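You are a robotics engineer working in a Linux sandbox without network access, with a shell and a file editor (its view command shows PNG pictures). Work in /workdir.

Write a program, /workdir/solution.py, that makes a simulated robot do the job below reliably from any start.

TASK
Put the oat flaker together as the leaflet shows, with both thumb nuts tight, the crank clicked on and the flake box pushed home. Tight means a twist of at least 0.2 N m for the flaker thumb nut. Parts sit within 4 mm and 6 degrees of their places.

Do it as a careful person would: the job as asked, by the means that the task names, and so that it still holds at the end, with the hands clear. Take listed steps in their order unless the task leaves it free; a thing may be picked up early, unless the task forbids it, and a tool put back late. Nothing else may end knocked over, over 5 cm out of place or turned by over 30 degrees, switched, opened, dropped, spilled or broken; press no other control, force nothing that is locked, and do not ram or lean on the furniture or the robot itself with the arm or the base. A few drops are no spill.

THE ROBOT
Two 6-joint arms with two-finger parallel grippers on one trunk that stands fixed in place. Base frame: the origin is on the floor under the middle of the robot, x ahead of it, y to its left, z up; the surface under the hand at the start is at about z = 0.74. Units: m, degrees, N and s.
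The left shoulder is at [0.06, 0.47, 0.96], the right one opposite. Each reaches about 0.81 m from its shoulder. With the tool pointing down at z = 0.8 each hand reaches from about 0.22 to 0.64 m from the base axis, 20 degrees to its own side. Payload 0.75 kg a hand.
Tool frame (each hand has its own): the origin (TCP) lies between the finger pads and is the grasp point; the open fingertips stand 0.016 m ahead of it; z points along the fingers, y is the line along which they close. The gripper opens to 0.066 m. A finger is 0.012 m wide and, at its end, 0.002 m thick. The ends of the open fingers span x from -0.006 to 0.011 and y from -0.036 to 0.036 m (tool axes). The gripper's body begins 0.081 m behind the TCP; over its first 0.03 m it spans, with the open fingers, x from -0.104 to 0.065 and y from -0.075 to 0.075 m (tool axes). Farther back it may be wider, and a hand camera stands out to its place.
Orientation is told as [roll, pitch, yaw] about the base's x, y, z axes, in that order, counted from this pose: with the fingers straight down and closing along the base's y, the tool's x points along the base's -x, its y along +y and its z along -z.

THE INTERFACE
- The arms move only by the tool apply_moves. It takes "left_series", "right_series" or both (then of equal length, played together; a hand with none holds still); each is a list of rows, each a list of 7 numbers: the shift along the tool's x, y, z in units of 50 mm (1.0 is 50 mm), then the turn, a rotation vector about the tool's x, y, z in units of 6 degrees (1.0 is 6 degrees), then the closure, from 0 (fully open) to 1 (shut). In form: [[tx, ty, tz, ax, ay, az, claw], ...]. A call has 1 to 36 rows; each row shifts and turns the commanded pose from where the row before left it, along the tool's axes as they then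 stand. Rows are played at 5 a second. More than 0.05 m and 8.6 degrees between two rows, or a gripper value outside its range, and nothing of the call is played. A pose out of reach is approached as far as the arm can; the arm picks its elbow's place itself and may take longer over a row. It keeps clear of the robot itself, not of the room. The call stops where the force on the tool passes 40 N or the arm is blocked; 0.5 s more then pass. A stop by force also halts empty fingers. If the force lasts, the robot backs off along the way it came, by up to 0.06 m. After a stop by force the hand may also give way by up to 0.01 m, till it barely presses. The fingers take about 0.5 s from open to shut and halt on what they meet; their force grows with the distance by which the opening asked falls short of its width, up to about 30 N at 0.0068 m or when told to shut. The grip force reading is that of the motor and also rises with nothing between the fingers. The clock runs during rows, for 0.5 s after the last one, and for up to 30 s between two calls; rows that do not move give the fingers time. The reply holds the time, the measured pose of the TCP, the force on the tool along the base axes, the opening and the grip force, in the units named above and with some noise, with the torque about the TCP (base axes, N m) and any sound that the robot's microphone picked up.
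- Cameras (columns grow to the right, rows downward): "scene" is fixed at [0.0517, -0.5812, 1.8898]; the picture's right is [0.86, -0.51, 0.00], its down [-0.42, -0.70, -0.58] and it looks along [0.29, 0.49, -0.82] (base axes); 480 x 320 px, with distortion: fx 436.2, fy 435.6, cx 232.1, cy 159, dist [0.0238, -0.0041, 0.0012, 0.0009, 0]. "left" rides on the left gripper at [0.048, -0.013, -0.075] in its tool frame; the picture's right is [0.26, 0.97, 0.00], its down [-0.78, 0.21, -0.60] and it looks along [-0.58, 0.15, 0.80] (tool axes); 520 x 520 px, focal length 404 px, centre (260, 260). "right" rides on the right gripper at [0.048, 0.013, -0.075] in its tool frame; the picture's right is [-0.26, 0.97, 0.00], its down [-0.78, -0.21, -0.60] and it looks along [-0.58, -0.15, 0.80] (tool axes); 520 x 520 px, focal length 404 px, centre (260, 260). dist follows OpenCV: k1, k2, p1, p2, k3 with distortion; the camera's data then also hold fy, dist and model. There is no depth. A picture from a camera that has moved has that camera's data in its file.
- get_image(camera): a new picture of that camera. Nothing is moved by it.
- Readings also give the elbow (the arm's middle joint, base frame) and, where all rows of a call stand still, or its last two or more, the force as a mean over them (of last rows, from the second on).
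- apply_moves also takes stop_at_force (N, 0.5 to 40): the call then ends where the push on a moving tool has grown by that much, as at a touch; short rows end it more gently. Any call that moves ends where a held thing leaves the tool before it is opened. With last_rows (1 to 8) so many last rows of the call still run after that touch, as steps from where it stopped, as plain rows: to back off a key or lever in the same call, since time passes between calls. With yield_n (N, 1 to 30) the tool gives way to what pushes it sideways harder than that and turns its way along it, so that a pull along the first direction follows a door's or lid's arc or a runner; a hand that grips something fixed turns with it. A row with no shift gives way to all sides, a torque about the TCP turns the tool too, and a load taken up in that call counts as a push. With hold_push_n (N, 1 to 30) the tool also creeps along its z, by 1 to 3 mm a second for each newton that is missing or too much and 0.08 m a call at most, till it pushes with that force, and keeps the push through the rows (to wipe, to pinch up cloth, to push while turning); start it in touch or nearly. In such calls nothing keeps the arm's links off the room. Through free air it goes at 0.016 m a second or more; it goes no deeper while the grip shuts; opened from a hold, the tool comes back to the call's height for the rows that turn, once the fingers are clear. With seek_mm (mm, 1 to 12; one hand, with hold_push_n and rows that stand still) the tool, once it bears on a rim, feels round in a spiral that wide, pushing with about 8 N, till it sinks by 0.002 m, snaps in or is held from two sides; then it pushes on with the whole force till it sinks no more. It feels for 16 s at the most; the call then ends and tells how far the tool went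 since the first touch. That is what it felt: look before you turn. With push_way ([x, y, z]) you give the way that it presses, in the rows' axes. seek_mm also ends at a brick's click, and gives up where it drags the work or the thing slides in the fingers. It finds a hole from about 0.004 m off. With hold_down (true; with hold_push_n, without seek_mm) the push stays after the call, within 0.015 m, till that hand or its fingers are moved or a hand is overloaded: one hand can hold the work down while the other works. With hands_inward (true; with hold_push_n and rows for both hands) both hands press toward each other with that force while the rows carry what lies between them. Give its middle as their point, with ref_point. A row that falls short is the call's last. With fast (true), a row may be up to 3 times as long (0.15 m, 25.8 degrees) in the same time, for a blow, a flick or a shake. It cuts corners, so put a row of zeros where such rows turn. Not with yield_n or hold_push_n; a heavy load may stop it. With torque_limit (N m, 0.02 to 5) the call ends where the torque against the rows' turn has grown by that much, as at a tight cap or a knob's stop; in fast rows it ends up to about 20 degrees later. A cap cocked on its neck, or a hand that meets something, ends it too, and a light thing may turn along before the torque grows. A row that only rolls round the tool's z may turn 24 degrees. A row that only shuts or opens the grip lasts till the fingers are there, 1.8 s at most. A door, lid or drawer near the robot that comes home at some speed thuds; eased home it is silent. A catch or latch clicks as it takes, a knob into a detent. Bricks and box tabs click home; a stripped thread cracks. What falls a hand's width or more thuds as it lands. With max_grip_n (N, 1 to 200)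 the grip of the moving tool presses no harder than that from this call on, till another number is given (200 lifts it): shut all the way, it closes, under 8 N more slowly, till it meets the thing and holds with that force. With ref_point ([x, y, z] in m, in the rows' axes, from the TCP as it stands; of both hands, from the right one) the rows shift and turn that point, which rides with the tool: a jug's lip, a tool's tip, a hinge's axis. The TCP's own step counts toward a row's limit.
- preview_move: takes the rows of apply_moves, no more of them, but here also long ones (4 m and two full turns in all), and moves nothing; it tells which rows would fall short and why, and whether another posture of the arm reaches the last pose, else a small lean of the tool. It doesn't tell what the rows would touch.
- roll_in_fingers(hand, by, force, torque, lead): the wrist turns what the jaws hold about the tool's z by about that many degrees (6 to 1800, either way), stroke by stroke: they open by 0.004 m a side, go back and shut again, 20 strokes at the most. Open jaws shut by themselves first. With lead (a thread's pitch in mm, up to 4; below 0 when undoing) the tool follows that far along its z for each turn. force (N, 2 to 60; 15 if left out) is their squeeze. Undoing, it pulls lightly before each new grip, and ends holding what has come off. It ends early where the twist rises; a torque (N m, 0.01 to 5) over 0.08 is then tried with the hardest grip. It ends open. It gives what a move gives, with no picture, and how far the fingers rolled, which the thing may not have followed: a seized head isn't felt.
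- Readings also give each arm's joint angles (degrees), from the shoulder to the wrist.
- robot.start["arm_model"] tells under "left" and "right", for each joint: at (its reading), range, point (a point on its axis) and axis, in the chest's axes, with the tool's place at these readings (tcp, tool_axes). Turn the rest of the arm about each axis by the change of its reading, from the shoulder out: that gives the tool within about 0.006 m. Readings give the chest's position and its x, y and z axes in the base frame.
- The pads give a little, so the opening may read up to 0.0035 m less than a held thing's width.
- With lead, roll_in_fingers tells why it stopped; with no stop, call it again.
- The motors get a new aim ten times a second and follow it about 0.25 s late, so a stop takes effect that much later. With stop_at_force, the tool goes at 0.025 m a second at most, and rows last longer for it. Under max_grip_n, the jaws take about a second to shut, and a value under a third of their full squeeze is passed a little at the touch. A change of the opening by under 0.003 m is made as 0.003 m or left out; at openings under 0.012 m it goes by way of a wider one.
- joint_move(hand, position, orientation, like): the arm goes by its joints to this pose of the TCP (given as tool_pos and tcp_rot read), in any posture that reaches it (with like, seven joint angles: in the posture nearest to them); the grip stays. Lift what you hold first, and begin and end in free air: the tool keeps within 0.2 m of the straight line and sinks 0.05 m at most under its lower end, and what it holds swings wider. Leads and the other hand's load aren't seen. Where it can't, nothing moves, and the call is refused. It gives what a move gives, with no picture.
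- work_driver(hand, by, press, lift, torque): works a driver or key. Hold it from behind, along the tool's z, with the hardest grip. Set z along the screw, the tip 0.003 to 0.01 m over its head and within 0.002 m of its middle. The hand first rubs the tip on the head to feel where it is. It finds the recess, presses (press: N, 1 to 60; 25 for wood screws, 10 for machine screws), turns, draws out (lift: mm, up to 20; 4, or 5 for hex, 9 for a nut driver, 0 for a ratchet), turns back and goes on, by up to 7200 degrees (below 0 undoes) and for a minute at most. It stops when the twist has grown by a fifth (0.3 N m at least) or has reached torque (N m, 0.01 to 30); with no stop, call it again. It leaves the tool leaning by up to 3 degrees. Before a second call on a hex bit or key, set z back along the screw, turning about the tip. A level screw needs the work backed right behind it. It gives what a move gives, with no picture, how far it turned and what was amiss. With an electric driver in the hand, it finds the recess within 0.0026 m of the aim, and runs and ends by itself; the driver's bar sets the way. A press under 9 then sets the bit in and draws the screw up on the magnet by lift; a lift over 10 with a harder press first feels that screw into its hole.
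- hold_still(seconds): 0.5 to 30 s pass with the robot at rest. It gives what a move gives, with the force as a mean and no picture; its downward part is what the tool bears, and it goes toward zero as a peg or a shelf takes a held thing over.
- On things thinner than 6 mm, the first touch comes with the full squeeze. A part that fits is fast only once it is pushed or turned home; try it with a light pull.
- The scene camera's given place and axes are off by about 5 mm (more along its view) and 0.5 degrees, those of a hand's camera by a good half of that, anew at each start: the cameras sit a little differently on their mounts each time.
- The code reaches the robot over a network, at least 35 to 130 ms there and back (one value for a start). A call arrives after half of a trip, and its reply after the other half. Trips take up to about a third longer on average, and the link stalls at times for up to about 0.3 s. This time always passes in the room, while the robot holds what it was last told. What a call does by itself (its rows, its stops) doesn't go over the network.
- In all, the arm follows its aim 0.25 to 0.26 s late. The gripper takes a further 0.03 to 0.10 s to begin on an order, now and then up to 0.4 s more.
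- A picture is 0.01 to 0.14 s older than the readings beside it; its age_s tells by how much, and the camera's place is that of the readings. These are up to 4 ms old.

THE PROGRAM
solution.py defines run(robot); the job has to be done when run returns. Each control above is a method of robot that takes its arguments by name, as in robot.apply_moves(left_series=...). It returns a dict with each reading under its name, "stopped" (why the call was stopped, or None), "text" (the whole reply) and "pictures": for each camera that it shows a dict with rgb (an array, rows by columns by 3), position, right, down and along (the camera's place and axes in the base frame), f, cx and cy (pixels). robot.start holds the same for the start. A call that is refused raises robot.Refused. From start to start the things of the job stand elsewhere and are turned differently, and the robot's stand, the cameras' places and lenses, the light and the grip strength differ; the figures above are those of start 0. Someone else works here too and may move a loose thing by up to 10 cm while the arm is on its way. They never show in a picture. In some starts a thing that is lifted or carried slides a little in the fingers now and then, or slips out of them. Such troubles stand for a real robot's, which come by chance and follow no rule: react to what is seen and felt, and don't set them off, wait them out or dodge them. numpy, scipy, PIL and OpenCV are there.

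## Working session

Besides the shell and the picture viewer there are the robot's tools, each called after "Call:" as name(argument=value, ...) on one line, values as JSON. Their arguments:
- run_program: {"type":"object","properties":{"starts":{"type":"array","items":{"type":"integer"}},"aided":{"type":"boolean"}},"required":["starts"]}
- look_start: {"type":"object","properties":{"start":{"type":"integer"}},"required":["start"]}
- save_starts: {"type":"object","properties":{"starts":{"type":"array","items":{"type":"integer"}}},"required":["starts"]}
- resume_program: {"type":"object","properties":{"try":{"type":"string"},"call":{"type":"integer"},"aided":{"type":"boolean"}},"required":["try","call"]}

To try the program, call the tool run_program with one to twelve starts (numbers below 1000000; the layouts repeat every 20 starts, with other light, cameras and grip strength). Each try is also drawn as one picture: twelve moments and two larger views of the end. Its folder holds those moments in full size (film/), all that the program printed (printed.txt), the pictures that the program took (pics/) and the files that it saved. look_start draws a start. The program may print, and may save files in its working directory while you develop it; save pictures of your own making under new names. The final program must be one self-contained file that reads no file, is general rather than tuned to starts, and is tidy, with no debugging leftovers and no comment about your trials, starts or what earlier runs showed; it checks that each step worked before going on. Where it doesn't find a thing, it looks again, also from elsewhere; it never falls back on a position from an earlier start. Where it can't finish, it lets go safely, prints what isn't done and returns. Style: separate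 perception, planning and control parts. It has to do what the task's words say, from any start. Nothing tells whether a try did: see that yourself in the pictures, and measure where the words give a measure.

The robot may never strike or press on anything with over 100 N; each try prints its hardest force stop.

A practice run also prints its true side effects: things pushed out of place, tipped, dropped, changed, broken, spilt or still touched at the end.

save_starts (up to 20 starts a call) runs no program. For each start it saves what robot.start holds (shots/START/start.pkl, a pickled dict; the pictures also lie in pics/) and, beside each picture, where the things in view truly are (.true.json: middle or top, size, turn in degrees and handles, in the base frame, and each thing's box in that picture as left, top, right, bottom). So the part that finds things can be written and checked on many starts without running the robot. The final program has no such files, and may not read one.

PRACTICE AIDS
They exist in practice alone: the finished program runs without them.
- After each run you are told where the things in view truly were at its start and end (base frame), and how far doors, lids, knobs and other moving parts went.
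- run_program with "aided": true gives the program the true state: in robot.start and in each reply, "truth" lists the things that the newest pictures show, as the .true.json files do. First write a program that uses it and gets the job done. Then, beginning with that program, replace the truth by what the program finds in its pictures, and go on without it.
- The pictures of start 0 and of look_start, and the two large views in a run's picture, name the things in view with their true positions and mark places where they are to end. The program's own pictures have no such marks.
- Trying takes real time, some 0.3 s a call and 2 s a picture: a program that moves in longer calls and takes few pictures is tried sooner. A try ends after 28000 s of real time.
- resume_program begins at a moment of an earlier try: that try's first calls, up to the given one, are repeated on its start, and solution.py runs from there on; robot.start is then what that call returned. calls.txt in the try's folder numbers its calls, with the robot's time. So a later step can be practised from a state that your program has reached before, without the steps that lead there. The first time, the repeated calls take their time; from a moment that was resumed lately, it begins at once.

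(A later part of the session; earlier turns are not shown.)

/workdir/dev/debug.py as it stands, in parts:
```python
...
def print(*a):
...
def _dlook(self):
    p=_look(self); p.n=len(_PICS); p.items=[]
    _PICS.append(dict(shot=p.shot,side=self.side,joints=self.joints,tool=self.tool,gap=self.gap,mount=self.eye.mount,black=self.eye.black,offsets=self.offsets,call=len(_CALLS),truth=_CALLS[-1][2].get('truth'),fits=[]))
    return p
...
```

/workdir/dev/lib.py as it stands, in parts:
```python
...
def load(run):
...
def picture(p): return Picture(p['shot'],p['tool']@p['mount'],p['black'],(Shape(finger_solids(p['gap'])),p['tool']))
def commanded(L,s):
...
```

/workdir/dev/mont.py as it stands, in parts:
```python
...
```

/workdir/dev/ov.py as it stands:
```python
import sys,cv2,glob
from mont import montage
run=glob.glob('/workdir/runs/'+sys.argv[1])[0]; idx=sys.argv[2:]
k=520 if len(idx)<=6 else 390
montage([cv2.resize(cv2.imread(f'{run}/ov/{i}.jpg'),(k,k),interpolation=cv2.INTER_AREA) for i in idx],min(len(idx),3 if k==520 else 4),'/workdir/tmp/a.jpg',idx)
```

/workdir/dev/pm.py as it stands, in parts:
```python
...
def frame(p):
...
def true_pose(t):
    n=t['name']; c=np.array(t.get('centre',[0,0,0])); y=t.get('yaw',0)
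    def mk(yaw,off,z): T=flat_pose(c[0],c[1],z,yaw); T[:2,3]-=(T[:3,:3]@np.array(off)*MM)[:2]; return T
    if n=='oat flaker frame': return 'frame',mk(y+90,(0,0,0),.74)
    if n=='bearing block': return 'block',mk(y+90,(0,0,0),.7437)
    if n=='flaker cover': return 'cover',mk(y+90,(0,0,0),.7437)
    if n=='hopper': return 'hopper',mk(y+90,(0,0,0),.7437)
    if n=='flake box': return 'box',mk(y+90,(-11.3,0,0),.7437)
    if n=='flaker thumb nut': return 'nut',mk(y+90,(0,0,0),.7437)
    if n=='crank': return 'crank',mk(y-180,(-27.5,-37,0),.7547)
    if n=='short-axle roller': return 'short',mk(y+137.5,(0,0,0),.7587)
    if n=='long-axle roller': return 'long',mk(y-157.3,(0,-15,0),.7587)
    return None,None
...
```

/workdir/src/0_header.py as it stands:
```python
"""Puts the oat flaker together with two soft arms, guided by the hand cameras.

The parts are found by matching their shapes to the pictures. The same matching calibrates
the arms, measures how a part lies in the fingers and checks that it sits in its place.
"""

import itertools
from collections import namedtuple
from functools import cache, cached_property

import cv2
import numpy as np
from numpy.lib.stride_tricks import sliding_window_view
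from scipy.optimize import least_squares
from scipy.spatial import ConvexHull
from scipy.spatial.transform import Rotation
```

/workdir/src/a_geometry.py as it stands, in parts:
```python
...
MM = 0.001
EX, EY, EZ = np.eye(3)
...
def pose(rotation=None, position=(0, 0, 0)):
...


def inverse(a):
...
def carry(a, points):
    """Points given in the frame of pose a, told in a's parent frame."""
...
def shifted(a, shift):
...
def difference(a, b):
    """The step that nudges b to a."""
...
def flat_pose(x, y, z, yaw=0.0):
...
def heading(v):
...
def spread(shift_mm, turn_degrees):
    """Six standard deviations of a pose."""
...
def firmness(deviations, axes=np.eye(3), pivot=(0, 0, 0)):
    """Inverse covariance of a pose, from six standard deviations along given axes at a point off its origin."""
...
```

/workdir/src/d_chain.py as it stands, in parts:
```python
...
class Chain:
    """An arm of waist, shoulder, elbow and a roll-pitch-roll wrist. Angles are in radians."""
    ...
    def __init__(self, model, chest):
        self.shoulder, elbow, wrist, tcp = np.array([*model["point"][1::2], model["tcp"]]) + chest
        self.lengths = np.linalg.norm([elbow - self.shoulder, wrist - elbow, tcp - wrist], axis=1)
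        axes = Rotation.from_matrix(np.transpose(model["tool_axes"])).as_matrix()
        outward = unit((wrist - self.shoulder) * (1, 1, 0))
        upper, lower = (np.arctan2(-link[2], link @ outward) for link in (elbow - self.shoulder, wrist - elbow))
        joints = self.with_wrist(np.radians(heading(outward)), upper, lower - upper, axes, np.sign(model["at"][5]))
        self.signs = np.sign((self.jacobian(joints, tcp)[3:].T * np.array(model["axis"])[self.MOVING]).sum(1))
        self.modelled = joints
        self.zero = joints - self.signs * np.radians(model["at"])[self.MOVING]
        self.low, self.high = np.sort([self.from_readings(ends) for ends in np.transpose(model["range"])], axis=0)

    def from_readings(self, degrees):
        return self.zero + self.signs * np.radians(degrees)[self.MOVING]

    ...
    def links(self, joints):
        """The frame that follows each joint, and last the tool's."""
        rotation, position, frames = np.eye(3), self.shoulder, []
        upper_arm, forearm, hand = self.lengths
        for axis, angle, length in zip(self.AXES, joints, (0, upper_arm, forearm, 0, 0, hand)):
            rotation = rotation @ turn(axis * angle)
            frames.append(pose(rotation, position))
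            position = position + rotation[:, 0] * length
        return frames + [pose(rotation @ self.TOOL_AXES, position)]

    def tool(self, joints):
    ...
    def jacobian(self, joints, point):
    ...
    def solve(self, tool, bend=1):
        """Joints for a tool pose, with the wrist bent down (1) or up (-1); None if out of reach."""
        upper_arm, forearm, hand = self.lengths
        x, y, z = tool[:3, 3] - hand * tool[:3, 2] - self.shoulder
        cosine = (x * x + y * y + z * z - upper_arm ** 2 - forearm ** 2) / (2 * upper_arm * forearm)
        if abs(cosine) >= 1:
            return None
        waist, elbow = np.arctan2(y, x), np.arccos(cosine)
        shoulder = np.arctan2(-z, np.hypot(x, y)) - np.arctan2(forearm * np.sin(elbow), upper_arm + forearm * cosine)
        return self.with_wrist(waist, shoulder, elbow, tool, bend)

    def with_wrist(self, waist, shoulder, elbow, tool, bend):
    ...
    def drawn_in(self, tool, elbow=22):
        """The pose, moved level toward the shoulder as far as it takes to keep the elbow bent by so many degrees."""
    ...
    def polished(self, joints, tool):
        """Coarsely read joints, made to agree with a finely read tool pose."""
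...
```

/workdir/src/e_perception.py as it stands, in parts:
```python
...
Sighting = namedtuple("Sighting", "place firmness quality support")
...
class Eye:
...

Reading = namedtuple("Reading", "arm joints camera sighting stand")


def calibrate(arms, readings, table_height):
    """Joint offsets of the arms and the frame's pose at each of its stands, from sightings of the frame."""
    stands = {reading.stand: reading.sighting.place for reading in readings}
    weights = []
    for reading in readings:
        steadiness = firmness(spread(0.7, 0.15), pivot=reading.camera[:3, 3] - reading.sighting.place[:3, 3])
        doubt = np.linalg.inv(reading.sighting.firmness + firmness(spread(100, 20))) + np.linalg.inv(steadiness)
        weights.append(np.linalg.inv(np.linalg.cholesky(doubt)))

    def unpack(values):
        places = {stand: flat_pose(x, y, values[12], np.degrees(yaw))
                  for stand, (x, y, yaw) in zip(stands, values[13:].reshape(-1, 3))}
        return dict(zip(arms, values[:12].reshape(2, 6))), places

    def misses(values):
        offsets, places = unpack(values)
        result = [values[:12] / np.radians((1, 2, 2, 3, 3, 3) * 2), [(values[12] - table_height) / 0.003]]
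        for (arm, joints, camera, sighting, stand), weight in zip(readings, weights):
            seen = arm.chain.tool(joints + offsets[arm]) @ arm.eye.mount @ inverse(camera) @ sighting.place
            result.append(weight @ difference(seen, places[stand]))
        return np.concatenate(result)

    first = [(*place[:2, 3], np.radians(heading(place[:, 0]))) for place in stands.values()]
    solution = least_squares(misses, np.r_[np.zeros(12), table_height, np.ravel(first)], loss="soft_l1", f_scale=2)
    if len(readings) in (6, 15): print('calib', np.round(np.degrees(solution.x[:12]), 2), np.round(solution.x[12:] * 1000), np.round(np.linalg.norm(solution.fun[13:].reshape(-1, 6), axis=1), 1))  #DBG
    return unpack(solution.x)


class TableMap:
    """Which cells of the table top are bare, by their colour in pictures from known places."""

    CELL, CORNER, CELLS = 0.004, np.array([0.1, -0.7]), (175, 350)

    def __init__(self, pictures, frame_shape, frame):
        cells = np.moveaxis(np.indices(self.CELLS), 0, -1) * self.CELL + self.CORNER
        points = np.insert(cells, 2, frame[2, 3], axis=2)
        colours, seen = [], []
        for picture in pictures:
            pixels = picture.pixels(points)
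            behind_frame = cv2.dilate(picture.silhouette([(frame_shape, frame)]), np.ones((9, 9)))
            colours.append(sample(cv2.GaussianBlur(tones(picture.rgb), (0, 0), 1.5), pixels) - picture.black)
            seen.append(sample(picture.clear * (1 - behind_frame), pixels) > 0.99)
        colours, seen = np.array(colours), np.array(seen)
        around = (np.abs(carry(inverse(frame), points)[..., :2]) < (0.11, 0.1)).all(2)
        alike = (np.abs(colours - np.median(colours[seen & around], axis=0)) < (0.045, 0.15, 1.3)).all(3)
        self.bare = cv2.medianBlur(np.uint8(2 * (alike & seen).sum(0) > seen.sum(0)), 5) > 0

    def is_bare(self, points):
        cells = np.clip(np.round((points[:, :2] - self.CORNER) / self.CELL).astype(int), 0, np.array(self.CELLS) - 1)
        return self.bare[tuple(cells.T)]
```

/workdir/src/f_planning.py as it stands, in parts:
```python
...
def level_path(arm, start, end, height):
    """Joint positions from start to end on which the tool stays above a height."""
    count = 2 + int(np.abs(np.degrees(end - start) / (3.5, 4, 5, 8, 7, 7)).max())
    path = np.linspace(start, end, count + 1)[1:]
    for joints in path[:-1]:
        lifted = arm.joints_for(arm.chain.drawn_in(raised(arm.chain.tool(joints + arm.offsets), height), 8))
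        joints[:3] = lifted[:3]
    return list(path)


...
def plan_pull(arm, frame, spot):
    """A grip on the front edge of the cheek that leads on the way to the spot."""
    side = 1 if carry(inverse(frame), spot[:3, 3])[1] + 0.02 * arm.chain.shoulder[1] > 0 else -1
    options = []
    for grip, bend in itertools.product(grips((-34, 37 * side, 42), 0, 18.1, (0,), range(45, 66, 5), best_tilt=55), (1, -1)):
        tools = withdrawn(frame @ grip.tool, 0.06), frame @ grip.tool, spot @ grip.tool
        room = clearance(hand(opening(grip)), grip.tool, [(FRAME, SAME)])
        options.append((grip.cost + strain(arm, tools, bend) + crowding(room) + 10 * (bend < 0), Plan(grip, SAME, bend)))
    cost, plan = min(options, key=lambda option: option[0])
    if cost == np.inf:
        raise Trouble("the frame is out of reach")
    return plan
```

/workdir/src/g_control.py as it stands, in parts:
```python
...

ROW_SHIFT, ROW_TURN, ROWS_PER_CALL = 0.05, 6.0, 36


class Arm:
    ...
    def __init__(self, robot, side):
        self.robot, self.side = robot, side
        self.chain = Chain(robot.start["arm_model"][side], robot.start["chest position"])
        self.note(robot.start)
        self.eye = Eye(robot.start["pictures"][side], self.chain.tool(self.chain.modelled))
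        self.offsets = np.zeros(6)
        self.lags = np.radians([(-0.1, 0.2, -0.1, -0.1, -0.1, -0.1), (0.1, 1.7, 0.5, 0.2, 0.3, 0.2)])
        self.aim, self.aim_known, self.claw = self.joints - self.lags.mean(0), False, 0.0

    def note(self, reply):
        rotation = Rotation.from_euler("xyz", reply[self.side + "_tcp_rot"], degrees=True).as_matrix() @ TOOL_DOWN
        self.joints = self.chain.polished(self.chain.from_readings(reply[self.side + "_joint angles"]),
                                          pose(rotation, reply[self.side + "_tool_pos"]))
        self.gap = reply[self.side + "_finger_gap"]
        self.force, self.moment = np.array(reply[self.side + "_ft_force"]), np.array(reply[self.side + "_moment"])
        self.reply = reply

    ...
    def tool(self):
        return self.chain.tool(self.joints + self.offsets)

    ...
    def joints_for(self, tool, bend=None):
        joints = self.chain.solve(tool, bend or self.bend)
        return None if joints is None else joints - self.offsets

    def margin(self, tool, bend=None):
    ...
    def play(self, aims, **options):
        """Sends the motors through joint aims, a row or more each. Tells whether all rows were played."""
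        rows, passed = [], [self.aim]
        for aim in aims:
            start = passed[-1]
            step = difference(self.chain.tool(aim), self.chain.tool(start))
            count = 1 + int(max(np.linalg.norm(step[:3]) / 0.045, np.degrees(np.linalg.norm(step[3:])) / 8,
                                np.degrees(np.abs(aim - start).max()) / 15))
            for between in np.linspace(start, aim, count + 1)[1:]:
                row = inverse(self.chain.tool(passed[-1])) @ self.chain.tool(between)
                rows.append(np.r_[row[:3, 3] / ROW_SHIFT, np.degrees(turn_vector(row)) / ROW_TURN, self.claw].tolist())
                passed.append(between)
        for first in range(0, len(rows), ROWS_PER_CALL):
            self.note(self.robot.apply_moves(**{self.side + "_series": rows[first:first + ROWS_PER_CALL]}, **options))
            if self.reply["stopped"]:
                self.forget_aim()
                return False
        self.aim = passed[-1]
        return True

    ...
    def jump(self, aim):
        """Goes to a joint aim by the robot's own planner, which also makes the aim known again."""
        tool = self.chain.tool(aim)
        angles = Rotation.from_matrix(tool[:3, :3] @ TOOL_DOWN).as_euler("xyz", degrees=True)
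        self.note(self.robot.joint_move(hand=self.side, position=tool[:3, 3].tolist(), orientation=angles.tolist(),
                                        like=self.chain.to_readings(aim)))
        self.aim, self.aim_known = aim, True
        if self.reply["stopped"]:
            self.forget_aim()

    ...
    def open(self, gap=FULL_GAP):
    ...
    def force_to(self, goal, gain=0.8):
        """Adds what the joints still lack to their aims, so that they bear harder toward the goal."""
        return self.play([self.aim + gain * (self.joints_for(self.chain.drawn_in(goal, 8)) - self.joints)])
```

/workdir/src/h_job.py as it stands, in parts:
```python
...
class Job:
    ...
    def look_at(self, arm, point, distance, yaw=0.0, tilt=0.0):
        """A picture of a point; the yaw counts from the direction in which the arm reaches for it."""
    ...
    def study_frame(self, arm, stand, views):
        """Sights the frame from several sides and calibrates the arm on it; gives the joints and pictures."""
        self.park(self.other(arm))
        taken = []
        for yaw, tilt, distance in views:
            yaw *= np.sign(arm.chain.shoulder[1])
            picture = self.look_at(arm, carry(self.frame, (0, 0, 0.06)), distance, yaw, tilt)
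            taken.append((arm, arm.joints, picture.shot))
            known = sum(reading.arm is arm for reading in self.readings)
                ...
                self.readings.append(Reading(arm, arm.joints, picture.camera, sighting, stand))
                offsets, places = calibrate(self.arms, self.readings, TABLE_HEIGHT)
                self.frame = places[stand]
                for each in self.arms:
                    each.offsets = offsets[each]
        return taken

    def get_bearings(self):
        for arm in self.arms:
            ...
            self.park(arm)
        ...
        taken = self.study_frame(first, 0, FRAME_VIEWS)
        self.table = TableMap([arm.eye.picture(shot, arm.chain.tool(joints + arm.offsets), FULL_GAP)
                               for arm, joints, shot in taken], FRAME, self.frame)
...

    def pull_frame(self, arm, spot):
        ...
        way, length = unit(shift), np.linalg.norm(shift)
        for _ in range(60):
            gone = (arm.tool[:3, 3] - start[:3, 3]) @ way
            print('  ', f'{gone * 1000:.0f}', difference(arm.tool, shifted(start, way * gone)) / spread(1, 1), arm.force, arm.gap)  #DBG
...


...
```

View /workdir/tmp/a.jpg

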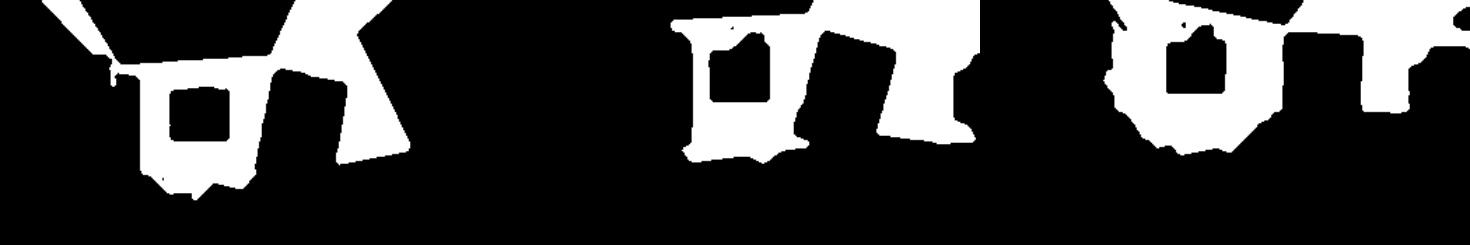

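```bash
cd /workdir
cat > dev/t2.py <<'E'
from lib import *
def grav(c,q):
    Fs=c.links(q); P=[F[:3,3] for F in Fs]; ms=[(1,.8,(P[1]+2*P[2])/3),(2,.7,(P[2]+P[4])/2),(5,.9,carry(Fs[6],[-.01,0,-.11]))]
    return sum(m*-9.81*c.jacobian(q,p)[2]*(np.arange(6)<=n) for n,m,p in ms)
for run in sys.argv[1:]:
    L=load(run)
    for s in ('left','right'):
        c=Chain(L['start']['arm_model'][s],L['start']['chest position']); D=[]
        for p in L['pics']:
            for f in p['fits']:
                t=[t for t in p['truth'] if t['name']=='oat flaker frame']
                if p['side']!=s or f['name']!='frame' or not f['result'] or f['result'][2]<.5 or not t: continue
                sg=Sighting(*f['result']); cam=p['tool']@p['mount']
                W=np.linalg.inv(np.linalg.cholesky(np.linalg.inv(sg.firmness)+np.linalg.inv(firmness(spread(.5,.1),pivot=cam[:3,3]-sg.place[:3,3]))))
                D.append((p['joints'],inverse(p['tool'])@sg.place,W,(*t[0]['centre'][:2],t[0]['yaw']+90),grav(c,p['joints'])))
        keys=list({d[3] for d in D})
        for name,pr in (('off',[3]*6+[1e-4]*15),('flex',[3]*6+[0,.5,.5,1,1,0]+[0]*9),('lash',[3]*6+[0]*6+[0,0,0,1,1,1]+[0]*3),('base',[3]*6+[0]*12+[.5]*3),('all',[3]*6+[0,.5,.5,1,1,0]+[0,0,0,1,1,1]+[.5]*3)):
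            pr=np.r_[np.radians(np.maximum(pr,1e-4)),[.0004,.0004,.3]*len(keys)]
            def f(z):
                x=z*pr; r=[z]
                for q,Z,W,k,g in D:
                    kk=np.array(k)+x[21+3*keys.index(k):][:3]
                    r.append(W@difference(shifted(c.tool(q+x[:6]+x[6:12]*g+x[12:18]*np.tanh(g/.05)),x[18:21])@Z,flat_pose(kk[0],kk[1],.74,kk[2])))
                return np.concatenate(r)
            o=least_squares(f,pr*0); x=o.x*pr
            print(run,s,len(D),name,f'chi2 {2*o.cost:.0f}',np.degrees(x[:6]).round(1),np.degrees(x[7:11]) if name in('flex','all') else '',np.degrees(x[15:18]) if name in('lash','all') else '',(x[18:21]*1000).round(1) if name in('base','all') else '')
E
cd dev; python t2.py 012_start17 012_start9 012_start15
```

```text
012_start17 left 12 off chi2 596 [-1.7 -1.6  2.8  0.8 -6.1  1. ]   
012_start17 left 12 flex chi2 445 [-1.9 -3.4  2.1  1.  -6.1  0.6] [ 0.21  0.22  0.64 -2.98]  
012_start17 left 12 lash chi2 436 [-1.8 -1.7  3.   1.1 -6.1  0.7]  [ 0.39 -0.48 -0.62] 
012_start17 left 12 base chi2 72 [-0.2  0.5 -0.5  1.  -5.6  2. ]   [-20.9  -0.8   0.7]
012_start17 left 12 all chi2 43 [-0.1  0.1  0.9  1.  -5.4  2.2] [ 0.03 -0.37 -0.38  2.31] [ 0.27 -0.19 -0.17] [-20.9  -1.7  -0.6]
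012_start17 right 6 off chi2 27 [-1.8  0.3 -0.7  3.2  2.1  3.5]   
012_start17 right 6 flex chi2 21 [-1.8  1.4 -0.3  3.2  2.2  3.4] [-0.12 -0.14  0.14  0.21]  
012_start17 right 6 lash chi2 26 [-1.8  0.3 -0.7  3.1  1.9  3.5]  [ 0.02  0.26 -0.17] 
012_start17 right 6 base chi2 15 [-0.8 -0.3  0.6  3.1  1.5  4.1]   [ 9.4 -3.1  1.3]
012_start17 right 6 all chi2 12 [-0.9  0.1  1.   3.1  1.6  4.1] [-0.06 -0.09  0.06 -0.39] [0.09 0.11 0.09] [ 9.7 -2.6  0.9]
012_start9 left 11 off chi2 110 [-0.5  0.8 -1.2  2.5  2.1  3.2]   
012_start9 left 11 flex chi2 86 [-0.5  1.5 -0.5  2.5  2.   3.5] [-0.08 -0.2   0.29  1.68]  
012_start9 left 11 lash chi2 74 [-0.4  0.8 -1.3  2.5  2.   3.5]  [ 0.12  0.39 -1.  ] 
012_start9 left 11 base chi2 73 [-0.8  0.  -0.   2.5  1.9  3. ]   [ 5.2 -1.6 -0.5]
012_start9 left 11 all chi2 46 [-0.5 -0.2  0.9  2.5  1.8  3.3] [-0.02 -0.19  0.05  0.04] [ 0.21  0.29 -0.56] [ 4.1 -4.  -2.7]
012_start9 right 6 off chi2 38 [ 1.   1.2 -1.2 -3.7  1.2  2. ]   
012_start9 right 6 flex chi2 30 [ 1.   1.6 -2.2 -3.7  1.3  2. ] [-0.04  0.22  0.23  1.01]  
012_start9 right 6 lash chi2 33 [ 1.   1.2 -1.1 -3.7  0.9  1.8]  [0.03 0.5  0.33] 
012_start9 right 6 base chi2 16 [ 1.2  0.4  0.4 -3.7  0.5  2.4]   [3.7 3.2 1.8]
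012_start9 right 6 all chi2 13 [ 1.  -0.2 -0.3 -3.7  0.6  2.2] [0.03 0.18 0.67 0.02] [0.03 0.23 0.08] [ 3.  5. -1.]
012_start15 left 11 off chi2 173 [ 1.   1.1 -1.3 -0.7  3.4  2.7]   
012_start15 left 11 flex chi2 132 [ 1.   1.9 -0.4 -0.7  3.6  2.6] [-0.08 -0.36 -0.74  0.68]  
012_start15 left 11 lash chi2 162 [ 1.   1.1 -1.4 -0.7  3.4  2.8]  [-0.07  0.12 -0.32] 
012_start15 left 11 base chi2 45 [ 0.   0.4 -0.4 -0.7  3.2  2.4]   [10.2  2.4 -0.9]
012_start15 left 11 all chi2 30 [-0.   0.5  0.8 -0.7  3.5  2.4] [-0.01 -0.38 -1.03  0.65] [ 0.17 -0.03  0.02] [10.3  2.5 -1.8]
012_start15 right 6 off chi2 46 [ 0.2  0.   0.1  0.6 -0.6 -2.9]   
012_start15 right 6 flex chi2 43 [ 0.2 -0.5  0.5  0.6 -0.7 -2.9] [ 0.06 -0.09  0.07 -0.05]  
012_start15 right 6 lash chi2 44 [ 0.3  0.   0.1  0.6 -0.6 -2.8]  [ 0.08 -0.06  0.69] 
012_start15 right 6 base chi2 24 [-0.2  0.5 -0.9  0.6 -0.2 -2.9]   [-6.2  0.2 -1.1]
012_start15 right 6 all chi2 21 [-0.4 -0.4 -0.5  0.5 -0.2 -3.1] [ 0.06  0.   -0.94 -0.11] [0.22 0.1  0.17] [-6.8  2.2 -2.9]
```

```bash
cd /workdir
python - <<'E'
import re
p='/workdir/src/d_chain.py'; s=open(p).read()
s=s.replace('''        self.shoulder, elbow, wrist, tcp''','''        self.offsets = np.zeros(6)
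        self.shoulder, elbow, wrist, tcp''')
s=s.replace('''    def from_readings(''','''    def corrected(self, errors):
        """The same arm with six joint offsets and a shift of its base."""
        chain = copy.copy(self)
        chain.offsets, chain.shoulder = errors[:6], self.shoulder + errors[6:]
        return chain

    def from_readings(''')
s=s.replace("zip(self.AXES, joints, (0,","zip(self.AXES, joints + self.offsets, (0,")
s=s.replace("return self.with_wrist(waist, shoulder, elbow, tool, bend)","return self.with_wrist(waist, shoulder, elbow, tool, bend) - self.offsets")
open(p,'w').write(s)
p='/workdir/src/0_header.py'; s=open(p).read(); s=s.replace('import itertools','import copy\nimport itertools'); open(p,'w').write(s)
p='/workdir/src/g_control.py'; s=open(p).read()
s=s.replace("self.chain = Chain(","self.read = self.chain = Chain(").replace("        self.offsets = np.zeros(6)\n","")
s=s.replace("self.chain.tool(self.chain.modelled)","self.read.tool(self.read.modelled)").replace("self.chain.polished(self.chain.from_readings","self.read.polished(self.read.from_readings").replace("self.chain.polished","self.read.polished")
s=s.replace("                                          pose(rotation, reply","                                         pose(rotation, reply")
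s=s.replace("self.joints + self.offsets","self.joints")
s=s.replace('''        joints = self.chain.solve(tool, bend or self.bend)
        return None if joints is None else joints - self.offsets
''','''        return self.chain.solve(tool, bend or self.bend)
''')
for x in ('aim','start','passed[-1]','between'): s=s.replace(f"self.chain.tool({x})",f"self.read.tool({x})")
s=s.replace("self.chain.to_readings","self.read.to_readings")
s=s.replace('''        return self.play([self.aim + gain * (self.joints_for(self.chain.drawn_in(goal, 8)) - self.joints)])''','''        aim = self.aim + gain * (self.joints_for(self.chain.drawn_in(goal, 8)) - self.joints)
        return self.play([np.clip(aim, self.joints - MOST_LEAD, self.joints + MOST_LEAD)])''')
s=s.replace("ROWS_PER_CALL = 0.05, 6.0, 36\n","ROWS_PER_CALL = 0.05, 6.0, 36\nMOST_LEAD = np.radians(6)\n")
open(p,'w').write(s)
p='/workdir/src/f_planning.py'; s=open(p).read()
s=s.replace("joints + arm.offsets","joints")
s=s.replace('''    side = 1 if carry(inverse(frame), spot[:3, 3])[1] + 0.02 * arm.chain.shoulder[1] > 0 else -1
''','''    side = -1 if heading(frame[:, 3] - spot[:, 3]) + 5 * heading(frame[:, 0]) > 0 else 1
''')
open(p,'w').write(s)
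p='/workdir/src/e_perception.py'; s=open(p).read()
a=s.index("    def unpack(values)"); b=s.index("class TableMap")
s=s[:a]+'''    def unpack(values):
        places = {stand: flat_pose(x, y, values[18], np.degrees(yaw))
                  for stand, (x, y, yaw) in zip(stands, values[19:].reshape(-1, 3))}
        return {arm: arm.read.corrected(errors) for arm, errors in zip(arms, values[:18].reshape(2, 9))}, places

    def misses(values):
        chains, places = unpack(values)
        result = [values[:18] / np.tile(ARM_ERRORS, 2), [(values[18] - table_height) / 0.002]]
        for (arm, joints, camera, sighting, stand), weight in zip(readings, weights):
            seen = chains[arm].tool(joints) @ arm.eye.mount @ inverse(camera) @ sighting.place
            result.append(weight @ difference(seen, places[stand]))
        return np.concatenate(result)

    first = [(*place[:2, 3], np.radians(heading(place[:, 0]))) for place in stands.values()]
    solution = least_squares(misses, np.r_[np.zeros(18), table_height, np.ravel(first)], loss="soft_l1", f_scale=2)
    if len(readings) == 15: print('calib', np.round(solution.x[:18] / np.tile(np.r_[[np.radians(1)] * 6, [MM] * 3], 2), 1), np.round(solution.x[18:] * 1000), np.round(np.linalg.norm(solution.fun[19:].reshape(-1, 6), axis=1), 1))  #DBG
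    return unpack(solution.x)


'''+s[b:]
s=s.replace('''sighting stand")
''','''sighting stand")
ARM_ERRORS = np.r_[np.radians((0.7, 1, 1, 3, 3, 3)), 0.01, 0.003, 0.002]
''').replace("Joint offsets of the arms and","The arms' true kinematics and")
open(p,'w').write(s)
p='/workdir/src/h_job.py'; s=open(p).read()
s=s.replace("offsets, places = cal","chains, places = cal").replace("each.offsets = offsets[each]","each.chain = chains[each]").replace("joints + arm.offsets","joints")
s=s.replace('''        self.table = TableMap(''','''        for yaw in (20, 70):
            front = carry(self.frame, (-0.14, -0.4 * self.frame[1, 3], 0))
            shot = self.look_at(first, front, 0.4, yaw * np.sign(first.chain.shoulder[1]), -30).shot
            taken.append((first, first.joints, shot))
        self.table = TableMap(''')
s=s.replace('''        for _ in range(60):
''','''        for _ in range(12):  #DBG
            arm.force_to(shifted(start, EZ * 0.004)); print('  lift', difference(arm.tool, start) / spread(1, 1), arm.force, np.degrees(arm.aim - arm.joints))  #DBG
        start = shifted(start, EZ * 0.004)
        for _ in range(40):
''')
open(p,'w').write(s)
E
sed -i 's/offsets=self.offsets,/offsets=self.chain.offsets,shoulder=self.chain.shoulder,/' dev/debug.py; python build.py
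```

```text
(no output)
```

Call:
run_program(starts=[9,17], aided=true)

```text
start 9: the program ran to its end; ended at 128 s after 95 calls; force stops 0; side effects: none; picture: runs/013_start9/film.png
truly, at the start (base frame, m): short-axle roller middle [0.641, -0.31, 0.759], turned -154.0 degrees; long-axle roller middle [0.574, -0.307, 0.759], turned 141.0 degrees; bearing block middle [0.425, 0.156, 0.758], turned -90.0 degrees; bearing block middle [0.425, 0.221, 0.758], turned -90.0 degrees; flaker cover middle [0.52, 0.178, 0.755], turned -90.0 degrees; hopper middle [0.625, 0.165, 0.78], turned 0.0 degrees; flake box middle [0.533, 0.276, 0.77], turned -90.0 degrees; flaker thumb nut middle [0.457, -0.351, 0.757], turned -106.0 degrees; flaker thumb nut middle [0.404, -0.336, 0.757], turned -106.0 degrees; crank middle [0.47, -0.279, 0.755], turned 164.0 degrees; oat flaker frame middle [0.575, -0.02, 0.817], turned -90.0 degrees; flaker fittings tray middle [0.527, -0.309, 0.745], turned -106.0 degrees; flaker parts tray middle [0.525, 0.216, 0.745], turned -90.0 degrees
truly, at the end (base frame, m): short-axle roller middle [0.641, -0.31, 0.759], turned -154.0 degrees; long-axle roller middle [0.574, -0.307, 0.759], turned 141.0 degrees; bearing block middle [0.425, 0.156, 0.758], turned -90.0 degrees; bearing block middle [0.425, 0.221, 0.758], turned -90.0 degrees; flaker cover middle [0.52, 0.178, 0.755], turned -90.0 degrees; hopper middle [0.625, 0.165, 0.78], turned 0.0 degrees; flake box middle [0.533, 0.276, 0.77], turned -90.0 degrees; flaker thumb nut middle [0.457, -0.351, 0.757], turned -106.0 degrees; flaker thumb nut middle [0.404, -0.336, 0.757], turned -106.0 degrees; crank middle [0.47, -0.279, 0.755], turned 164.0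 degrees; oat flaker frame middle [0.414, 0.001, 0.817], turned -84.0 degrees; flaker parts tray middle [0.525, 0.216, 0.745], turned -90.0 degrees; flaker fittings tray middle [0.527, -0.309, 0.745], turned -106.0 degrees
truly, parts that move: brown gift box lid flap turns from 90 (shut) to 0 (open) degrees: 0 at the start, 0 to 0 on the way, 0 at the end; brown gift box lid turns from 90 (shut) to 0 (open) degrees: 0 at the start, 0 to 0 on the way, 0 at the end; brown gift box left lid wing turns from 90 (shut) to 0 (open) degrees: 0 at the start, 0 to 0 on the way, 0 at the end
real 118s cpu 11s pics 24

start 17: the program ran to its end; ended at 123 s after 100 calls; force stops 0; side effects: none; picture: runs/013_start17/film.png
truly, at the start (base frame, m): short-axle roller middle [0.633, -0.237, 0.759], turned -141.0 degrees; long-axle roller middle [0.567, -0.248, 0.759], turned 154.0 degrees; bearing block middle [0.455, 0.394, 0.758], turned -100.0 degrees; bearing block middle [0.466, 0.458, 0.758], turned -100.0 degrees; flaker cover middle [0.552, 0.399, 0.755], turned -100.0 degrees; hopper middle [0.653, 0.369, 0.78], turned -10.0 degrees; flake box middle [0.582, 0.493, 0.77], turned -100.0 degrees; flaker thumb nut middle [0.463, -0.318, 0.757], turned -93.0 degrees; flaker thumb nut middle [0.408, -0.314, 0.757], turned -93.0 degrees; crank middle [0.46, -0.244, 0.755], turned 177.0 degrees; oat flaker frame middle [0.575, 0.08, 0.817], turned -90.0 degrees; flaker fittings tray middle [0.522, -0.261, 0.745], turned -93.0 degrees; flaker parts tray middle [0.564, 0.436, 0.745], turned -100.0 degrees
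truly, at the end (base frame, m): short-axle roller middle [0.633, -0.237, 0.759], turned -141.0 degrees; long-axle roller middle [0.567, -0.248, 0.759], turned 154.0 degrees; bearing block middle [0.455, 0.394, 0.758], turned -100.0 degrees; bearing block middle [0.466, 0.458, 0.758], turned -100.0 degrees; flaker cover middle [0.552, 0.399, 0.755], turned -100.0 degrees; hopper middle [0.653, 0.369, 0.78], turned -10.0 degrees; flake box middle [0.582, 0.493, 0.77], turned -100.0 degrees; flaker thumb nut middle [0.463, -0.318, 0.757], turned -93.0 degrees; flaker thumb nut middle [0.408, -0.314, 0.757], turned -93.0 degrees; crank middle [0.46, -0.244, 0.755], turned 177.0 degrees; oat flaker frame middle [0.401, -0.014, 0.817], turned -92.0 degrees; flaker parts tray middle [0.564, 0.436, 0.745], turned -100.0 degrees; flaker fittings tray middle [0.522, -0.261, 0.745], turned -93.0 degrees
truly, parts that move: brown gift box lid flap turns from 90 (shut) to 0 (open) degrees: 0 at the start, 0 to 0 on the way, 0 at the end; brown gift box lid turns from 90 (shut) to 0 (open) degrees: 0 at the start, 0 to 0 on the way, 0 at the end; brown gift box left lid wing turns from 90 (shut) to 0 (open) degrees: 0 at the start, 0 to 0 on the way, 0 at the end; brown gift box left back ear turns from 90 (shut) to 0 (open) degrees: 0 at the start, 0 to 0 on the way, 0 at the end
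real 123s cpu 12s pics 24
```

```bash
cd /workdir && for s in 9 17; do sed -n '/pull/,$p' runs/013_start$s/trace.txt | awk '/pic|calib|pull|>>|Err|line/ || NR%3==0' | head -17| cut -c1-200; done; grep calib runs/013*/trace.txt
```

```text
[29] pull [576.99 -13.14 739.57] [401.66   2.2  739.57] [-32.45  37.    44.21] [ 0.82  0.   -0.57] 1
[32]   pic13 track frame q0.61 s362 at [576.6  -9.  739.6] 0.6 [-0.4  4.1  0.   0.2  0.1  0.1]
[36]   lift [-0.  -0.1  0.1  0.   0.   0. ] [-3.9  3.4  1.9] [ 0.21 -0.97 -0.56 -0.29  0.04  0.72]
[39]   lift [-0.1  -0.12  0.24  0.15  0.34 -0.04] [ 3.2 -3.2 -2.2] [ 0.18 -2.16  0.27  0.14  0.18  0.36]
[42]   lift [-0.49  0.06  0.43  0.15  0.34 -0.14] [10.2 -9.5 -9. ] [ 0.1  -3.05  0.71  0.7   0.62 -0.3 ]
[45]   lift [-2.86  1.48  0.72  0.32  0.35  0.08] [  4.2  -6.  -10.7] [ 0.4  -3.03 -0.78  0.4   0.65  0.68]
[47]    3 [ 0.09  1.41 -3.09  0.3   0.45  0.19] [  1.6  -1.3 -13.6] 0.0178
[50]    19 [ 0.58  9.03 -3.04  0.15  0.1   0.95] [ 14.  -13.7 -11.4] 0.0178
[53]    36 [ 0.68 10.62 -2.96  0.24 -0.18  1.68] [ 16.7  -8.4 -10.5] 0.0178
[56]    57 [ 0.56  8.74 -3.09  0.02  0.24  1.31] [15.6 -5.5 -9.8] 0.0181
[59]    78 [ 0.45  7.05 -3.16  0.1   0.29  1.16] [ 14.2  -5.6 -10.6] 0.0183
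[62]    103 [ 0.35  5.51 -3.26  0.07 -0.08  0.71] [ 14.1  -6.1 -11.9] 0.0185
[65]    130 [ 0.3   4.7  -3.22  0.43 -0.08  0.45] [ 14.9  -7.3 -13.9] 0.0189
[68]    157 [ 0.28  4.44 -2.67  0.13  0.24  0.5 ] [ 13.6  -8.6 -15.5] 0.0191
[75]   pic14 track frame q0.69 s335 at [416.1  10.4 739.1] 6.1 [14.6  4.3 -0.5  0.2 -0.1  5.6]
[78]   pic15 track frame q0.53 s425 at [415.3   6.2 740.9] 6.3 [-0.8 -4.2  1.8 -0.8 -0.1  0.2]
[80]   pic16 track frame q0.65 s450 at [416.9   7.2 738.1] 6.1 [ 1.3 -0.4 -1.1  0.2 -0.3 -0.4]
[28] pull [598.02  82.15 739.88] [420.38  -0.68 739.88] [-32.45 -37.    44.21] [ 0.82  0.   -0.57] 1
[31]   pic13 track frame q0.49 s287 at [597.8  84.4 741.8] 0.5 [-0.2  2.2  1.9  0.  -0.2  0.3]
[36]   lift [-0. -0. -0. -0. -0. -0.] [-2.8  2.5  2.4] [ 0.16 -0.77 -0.6   0.43  0.06 -0.16]
[39]   lift [-0.14  0.2  -0.07  0.05  0.09  0.08] [ 4.7 -5.1 -2.8] [ 0.18 -2.04 -0.04 -0.12  0.11  0.73]
[42]   lift [-0.7   0.38 -0.09  0.25  0.35 -0.09] [ 9.7 -9.7 -8.7] [ 0.19 -3.04  0.35  0.42  0.22  0.32]
[45]   lift [-1.71  0.59 -0.41  0.31  0.29 -0.21] [  8.9  -8.2 -10.4] [ 0.28 -3.64 -0.17  0.58  0.61  0.09]
[47]    2 [-0.88  1.93 -4.26  0.58  0.47  0.  ] [  4.   -4.3 -16.1] 0.0178
[50]    7 [-2.99  6.35 -4.58  0.97 -0.27  1.14] [ 17.7 -11.3 -13.7] 0.018
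[53]    9 [-3.75  7.92 -4.64  0.71  0.14  1.5 ] [ 18.5  -6.2 -11.3] 0.018
[56]    17 [-2.51  5.34 -4.6  -0.12  0.61  1.25] [ 11.8  -0.3 -11.5] 0.018
[59]    37 [-1.04  2.25 -3.73  0.14 -0.29  0.53] [ 18.5  -8.2 -12.8] 0.0178
[62]    52 [-2.14  4.55 -3.34  0.22  0.54  1.09] [ 16.3  -5.8 -11.7] 0.0178
[65]    70 [-1.57  3.36 -3.52 -0.03  0.27  1.01] [ 12.1  -3.4 -12.1] 0.018
[68]    91 [-1.15  2.46 -2.59  0.14  0.16  0.68] [ 13.6  -7.  -17.3] 0.018
[71]    122 [-0.88  1.87 -1.72  0.19  0.08  0.2 ] [ 11.2   0.4 -15.7] 0.018
[74]    184 [ 1.61 -3.47  5.12 -0.51  0.63 -1.5 ] [  3.3   2.7 -17. ] 0.0178
[80]   pic14 track frame q0.52 s307 at [423.4  -9.9 740.7] -1.5 [ 1.7 -3.4 -1.1  0.1  0.1 -2. ]
runs/013_start17/trace.txt:[100] calib [ -0.2   0.5  -0.5   0.9  -5.5   2.2 -14.3   1.    0.2  -0.9  -0.1   0.3   3.    1.7   4.1  14.3  -1.    0.2] [740. 582.  82.   2. 407. -12. -34.] [1.3 1.1 1.6 0.5 2.5 0.5 1.4 1.7 1.4 1.4 2.1 0.9 1.7 1.2 1. ]
runs/013_start9/trace.txt:[95] calib [-0.7  0.3 -0.2  2.4  1.8  3.1  1.4 -2.9  0.3  0.9  0.3  0.4 -3.6  0.5  2.1 -1.4  2.9  0.5] [739. 573. -22.   0. 411.  -0.  98.] [1.2 1.6 1.6 0.6 2.1 0.9 2.5 2.5 1.4 0.9 2.2 1.8 1.  2.1 1. ]
```

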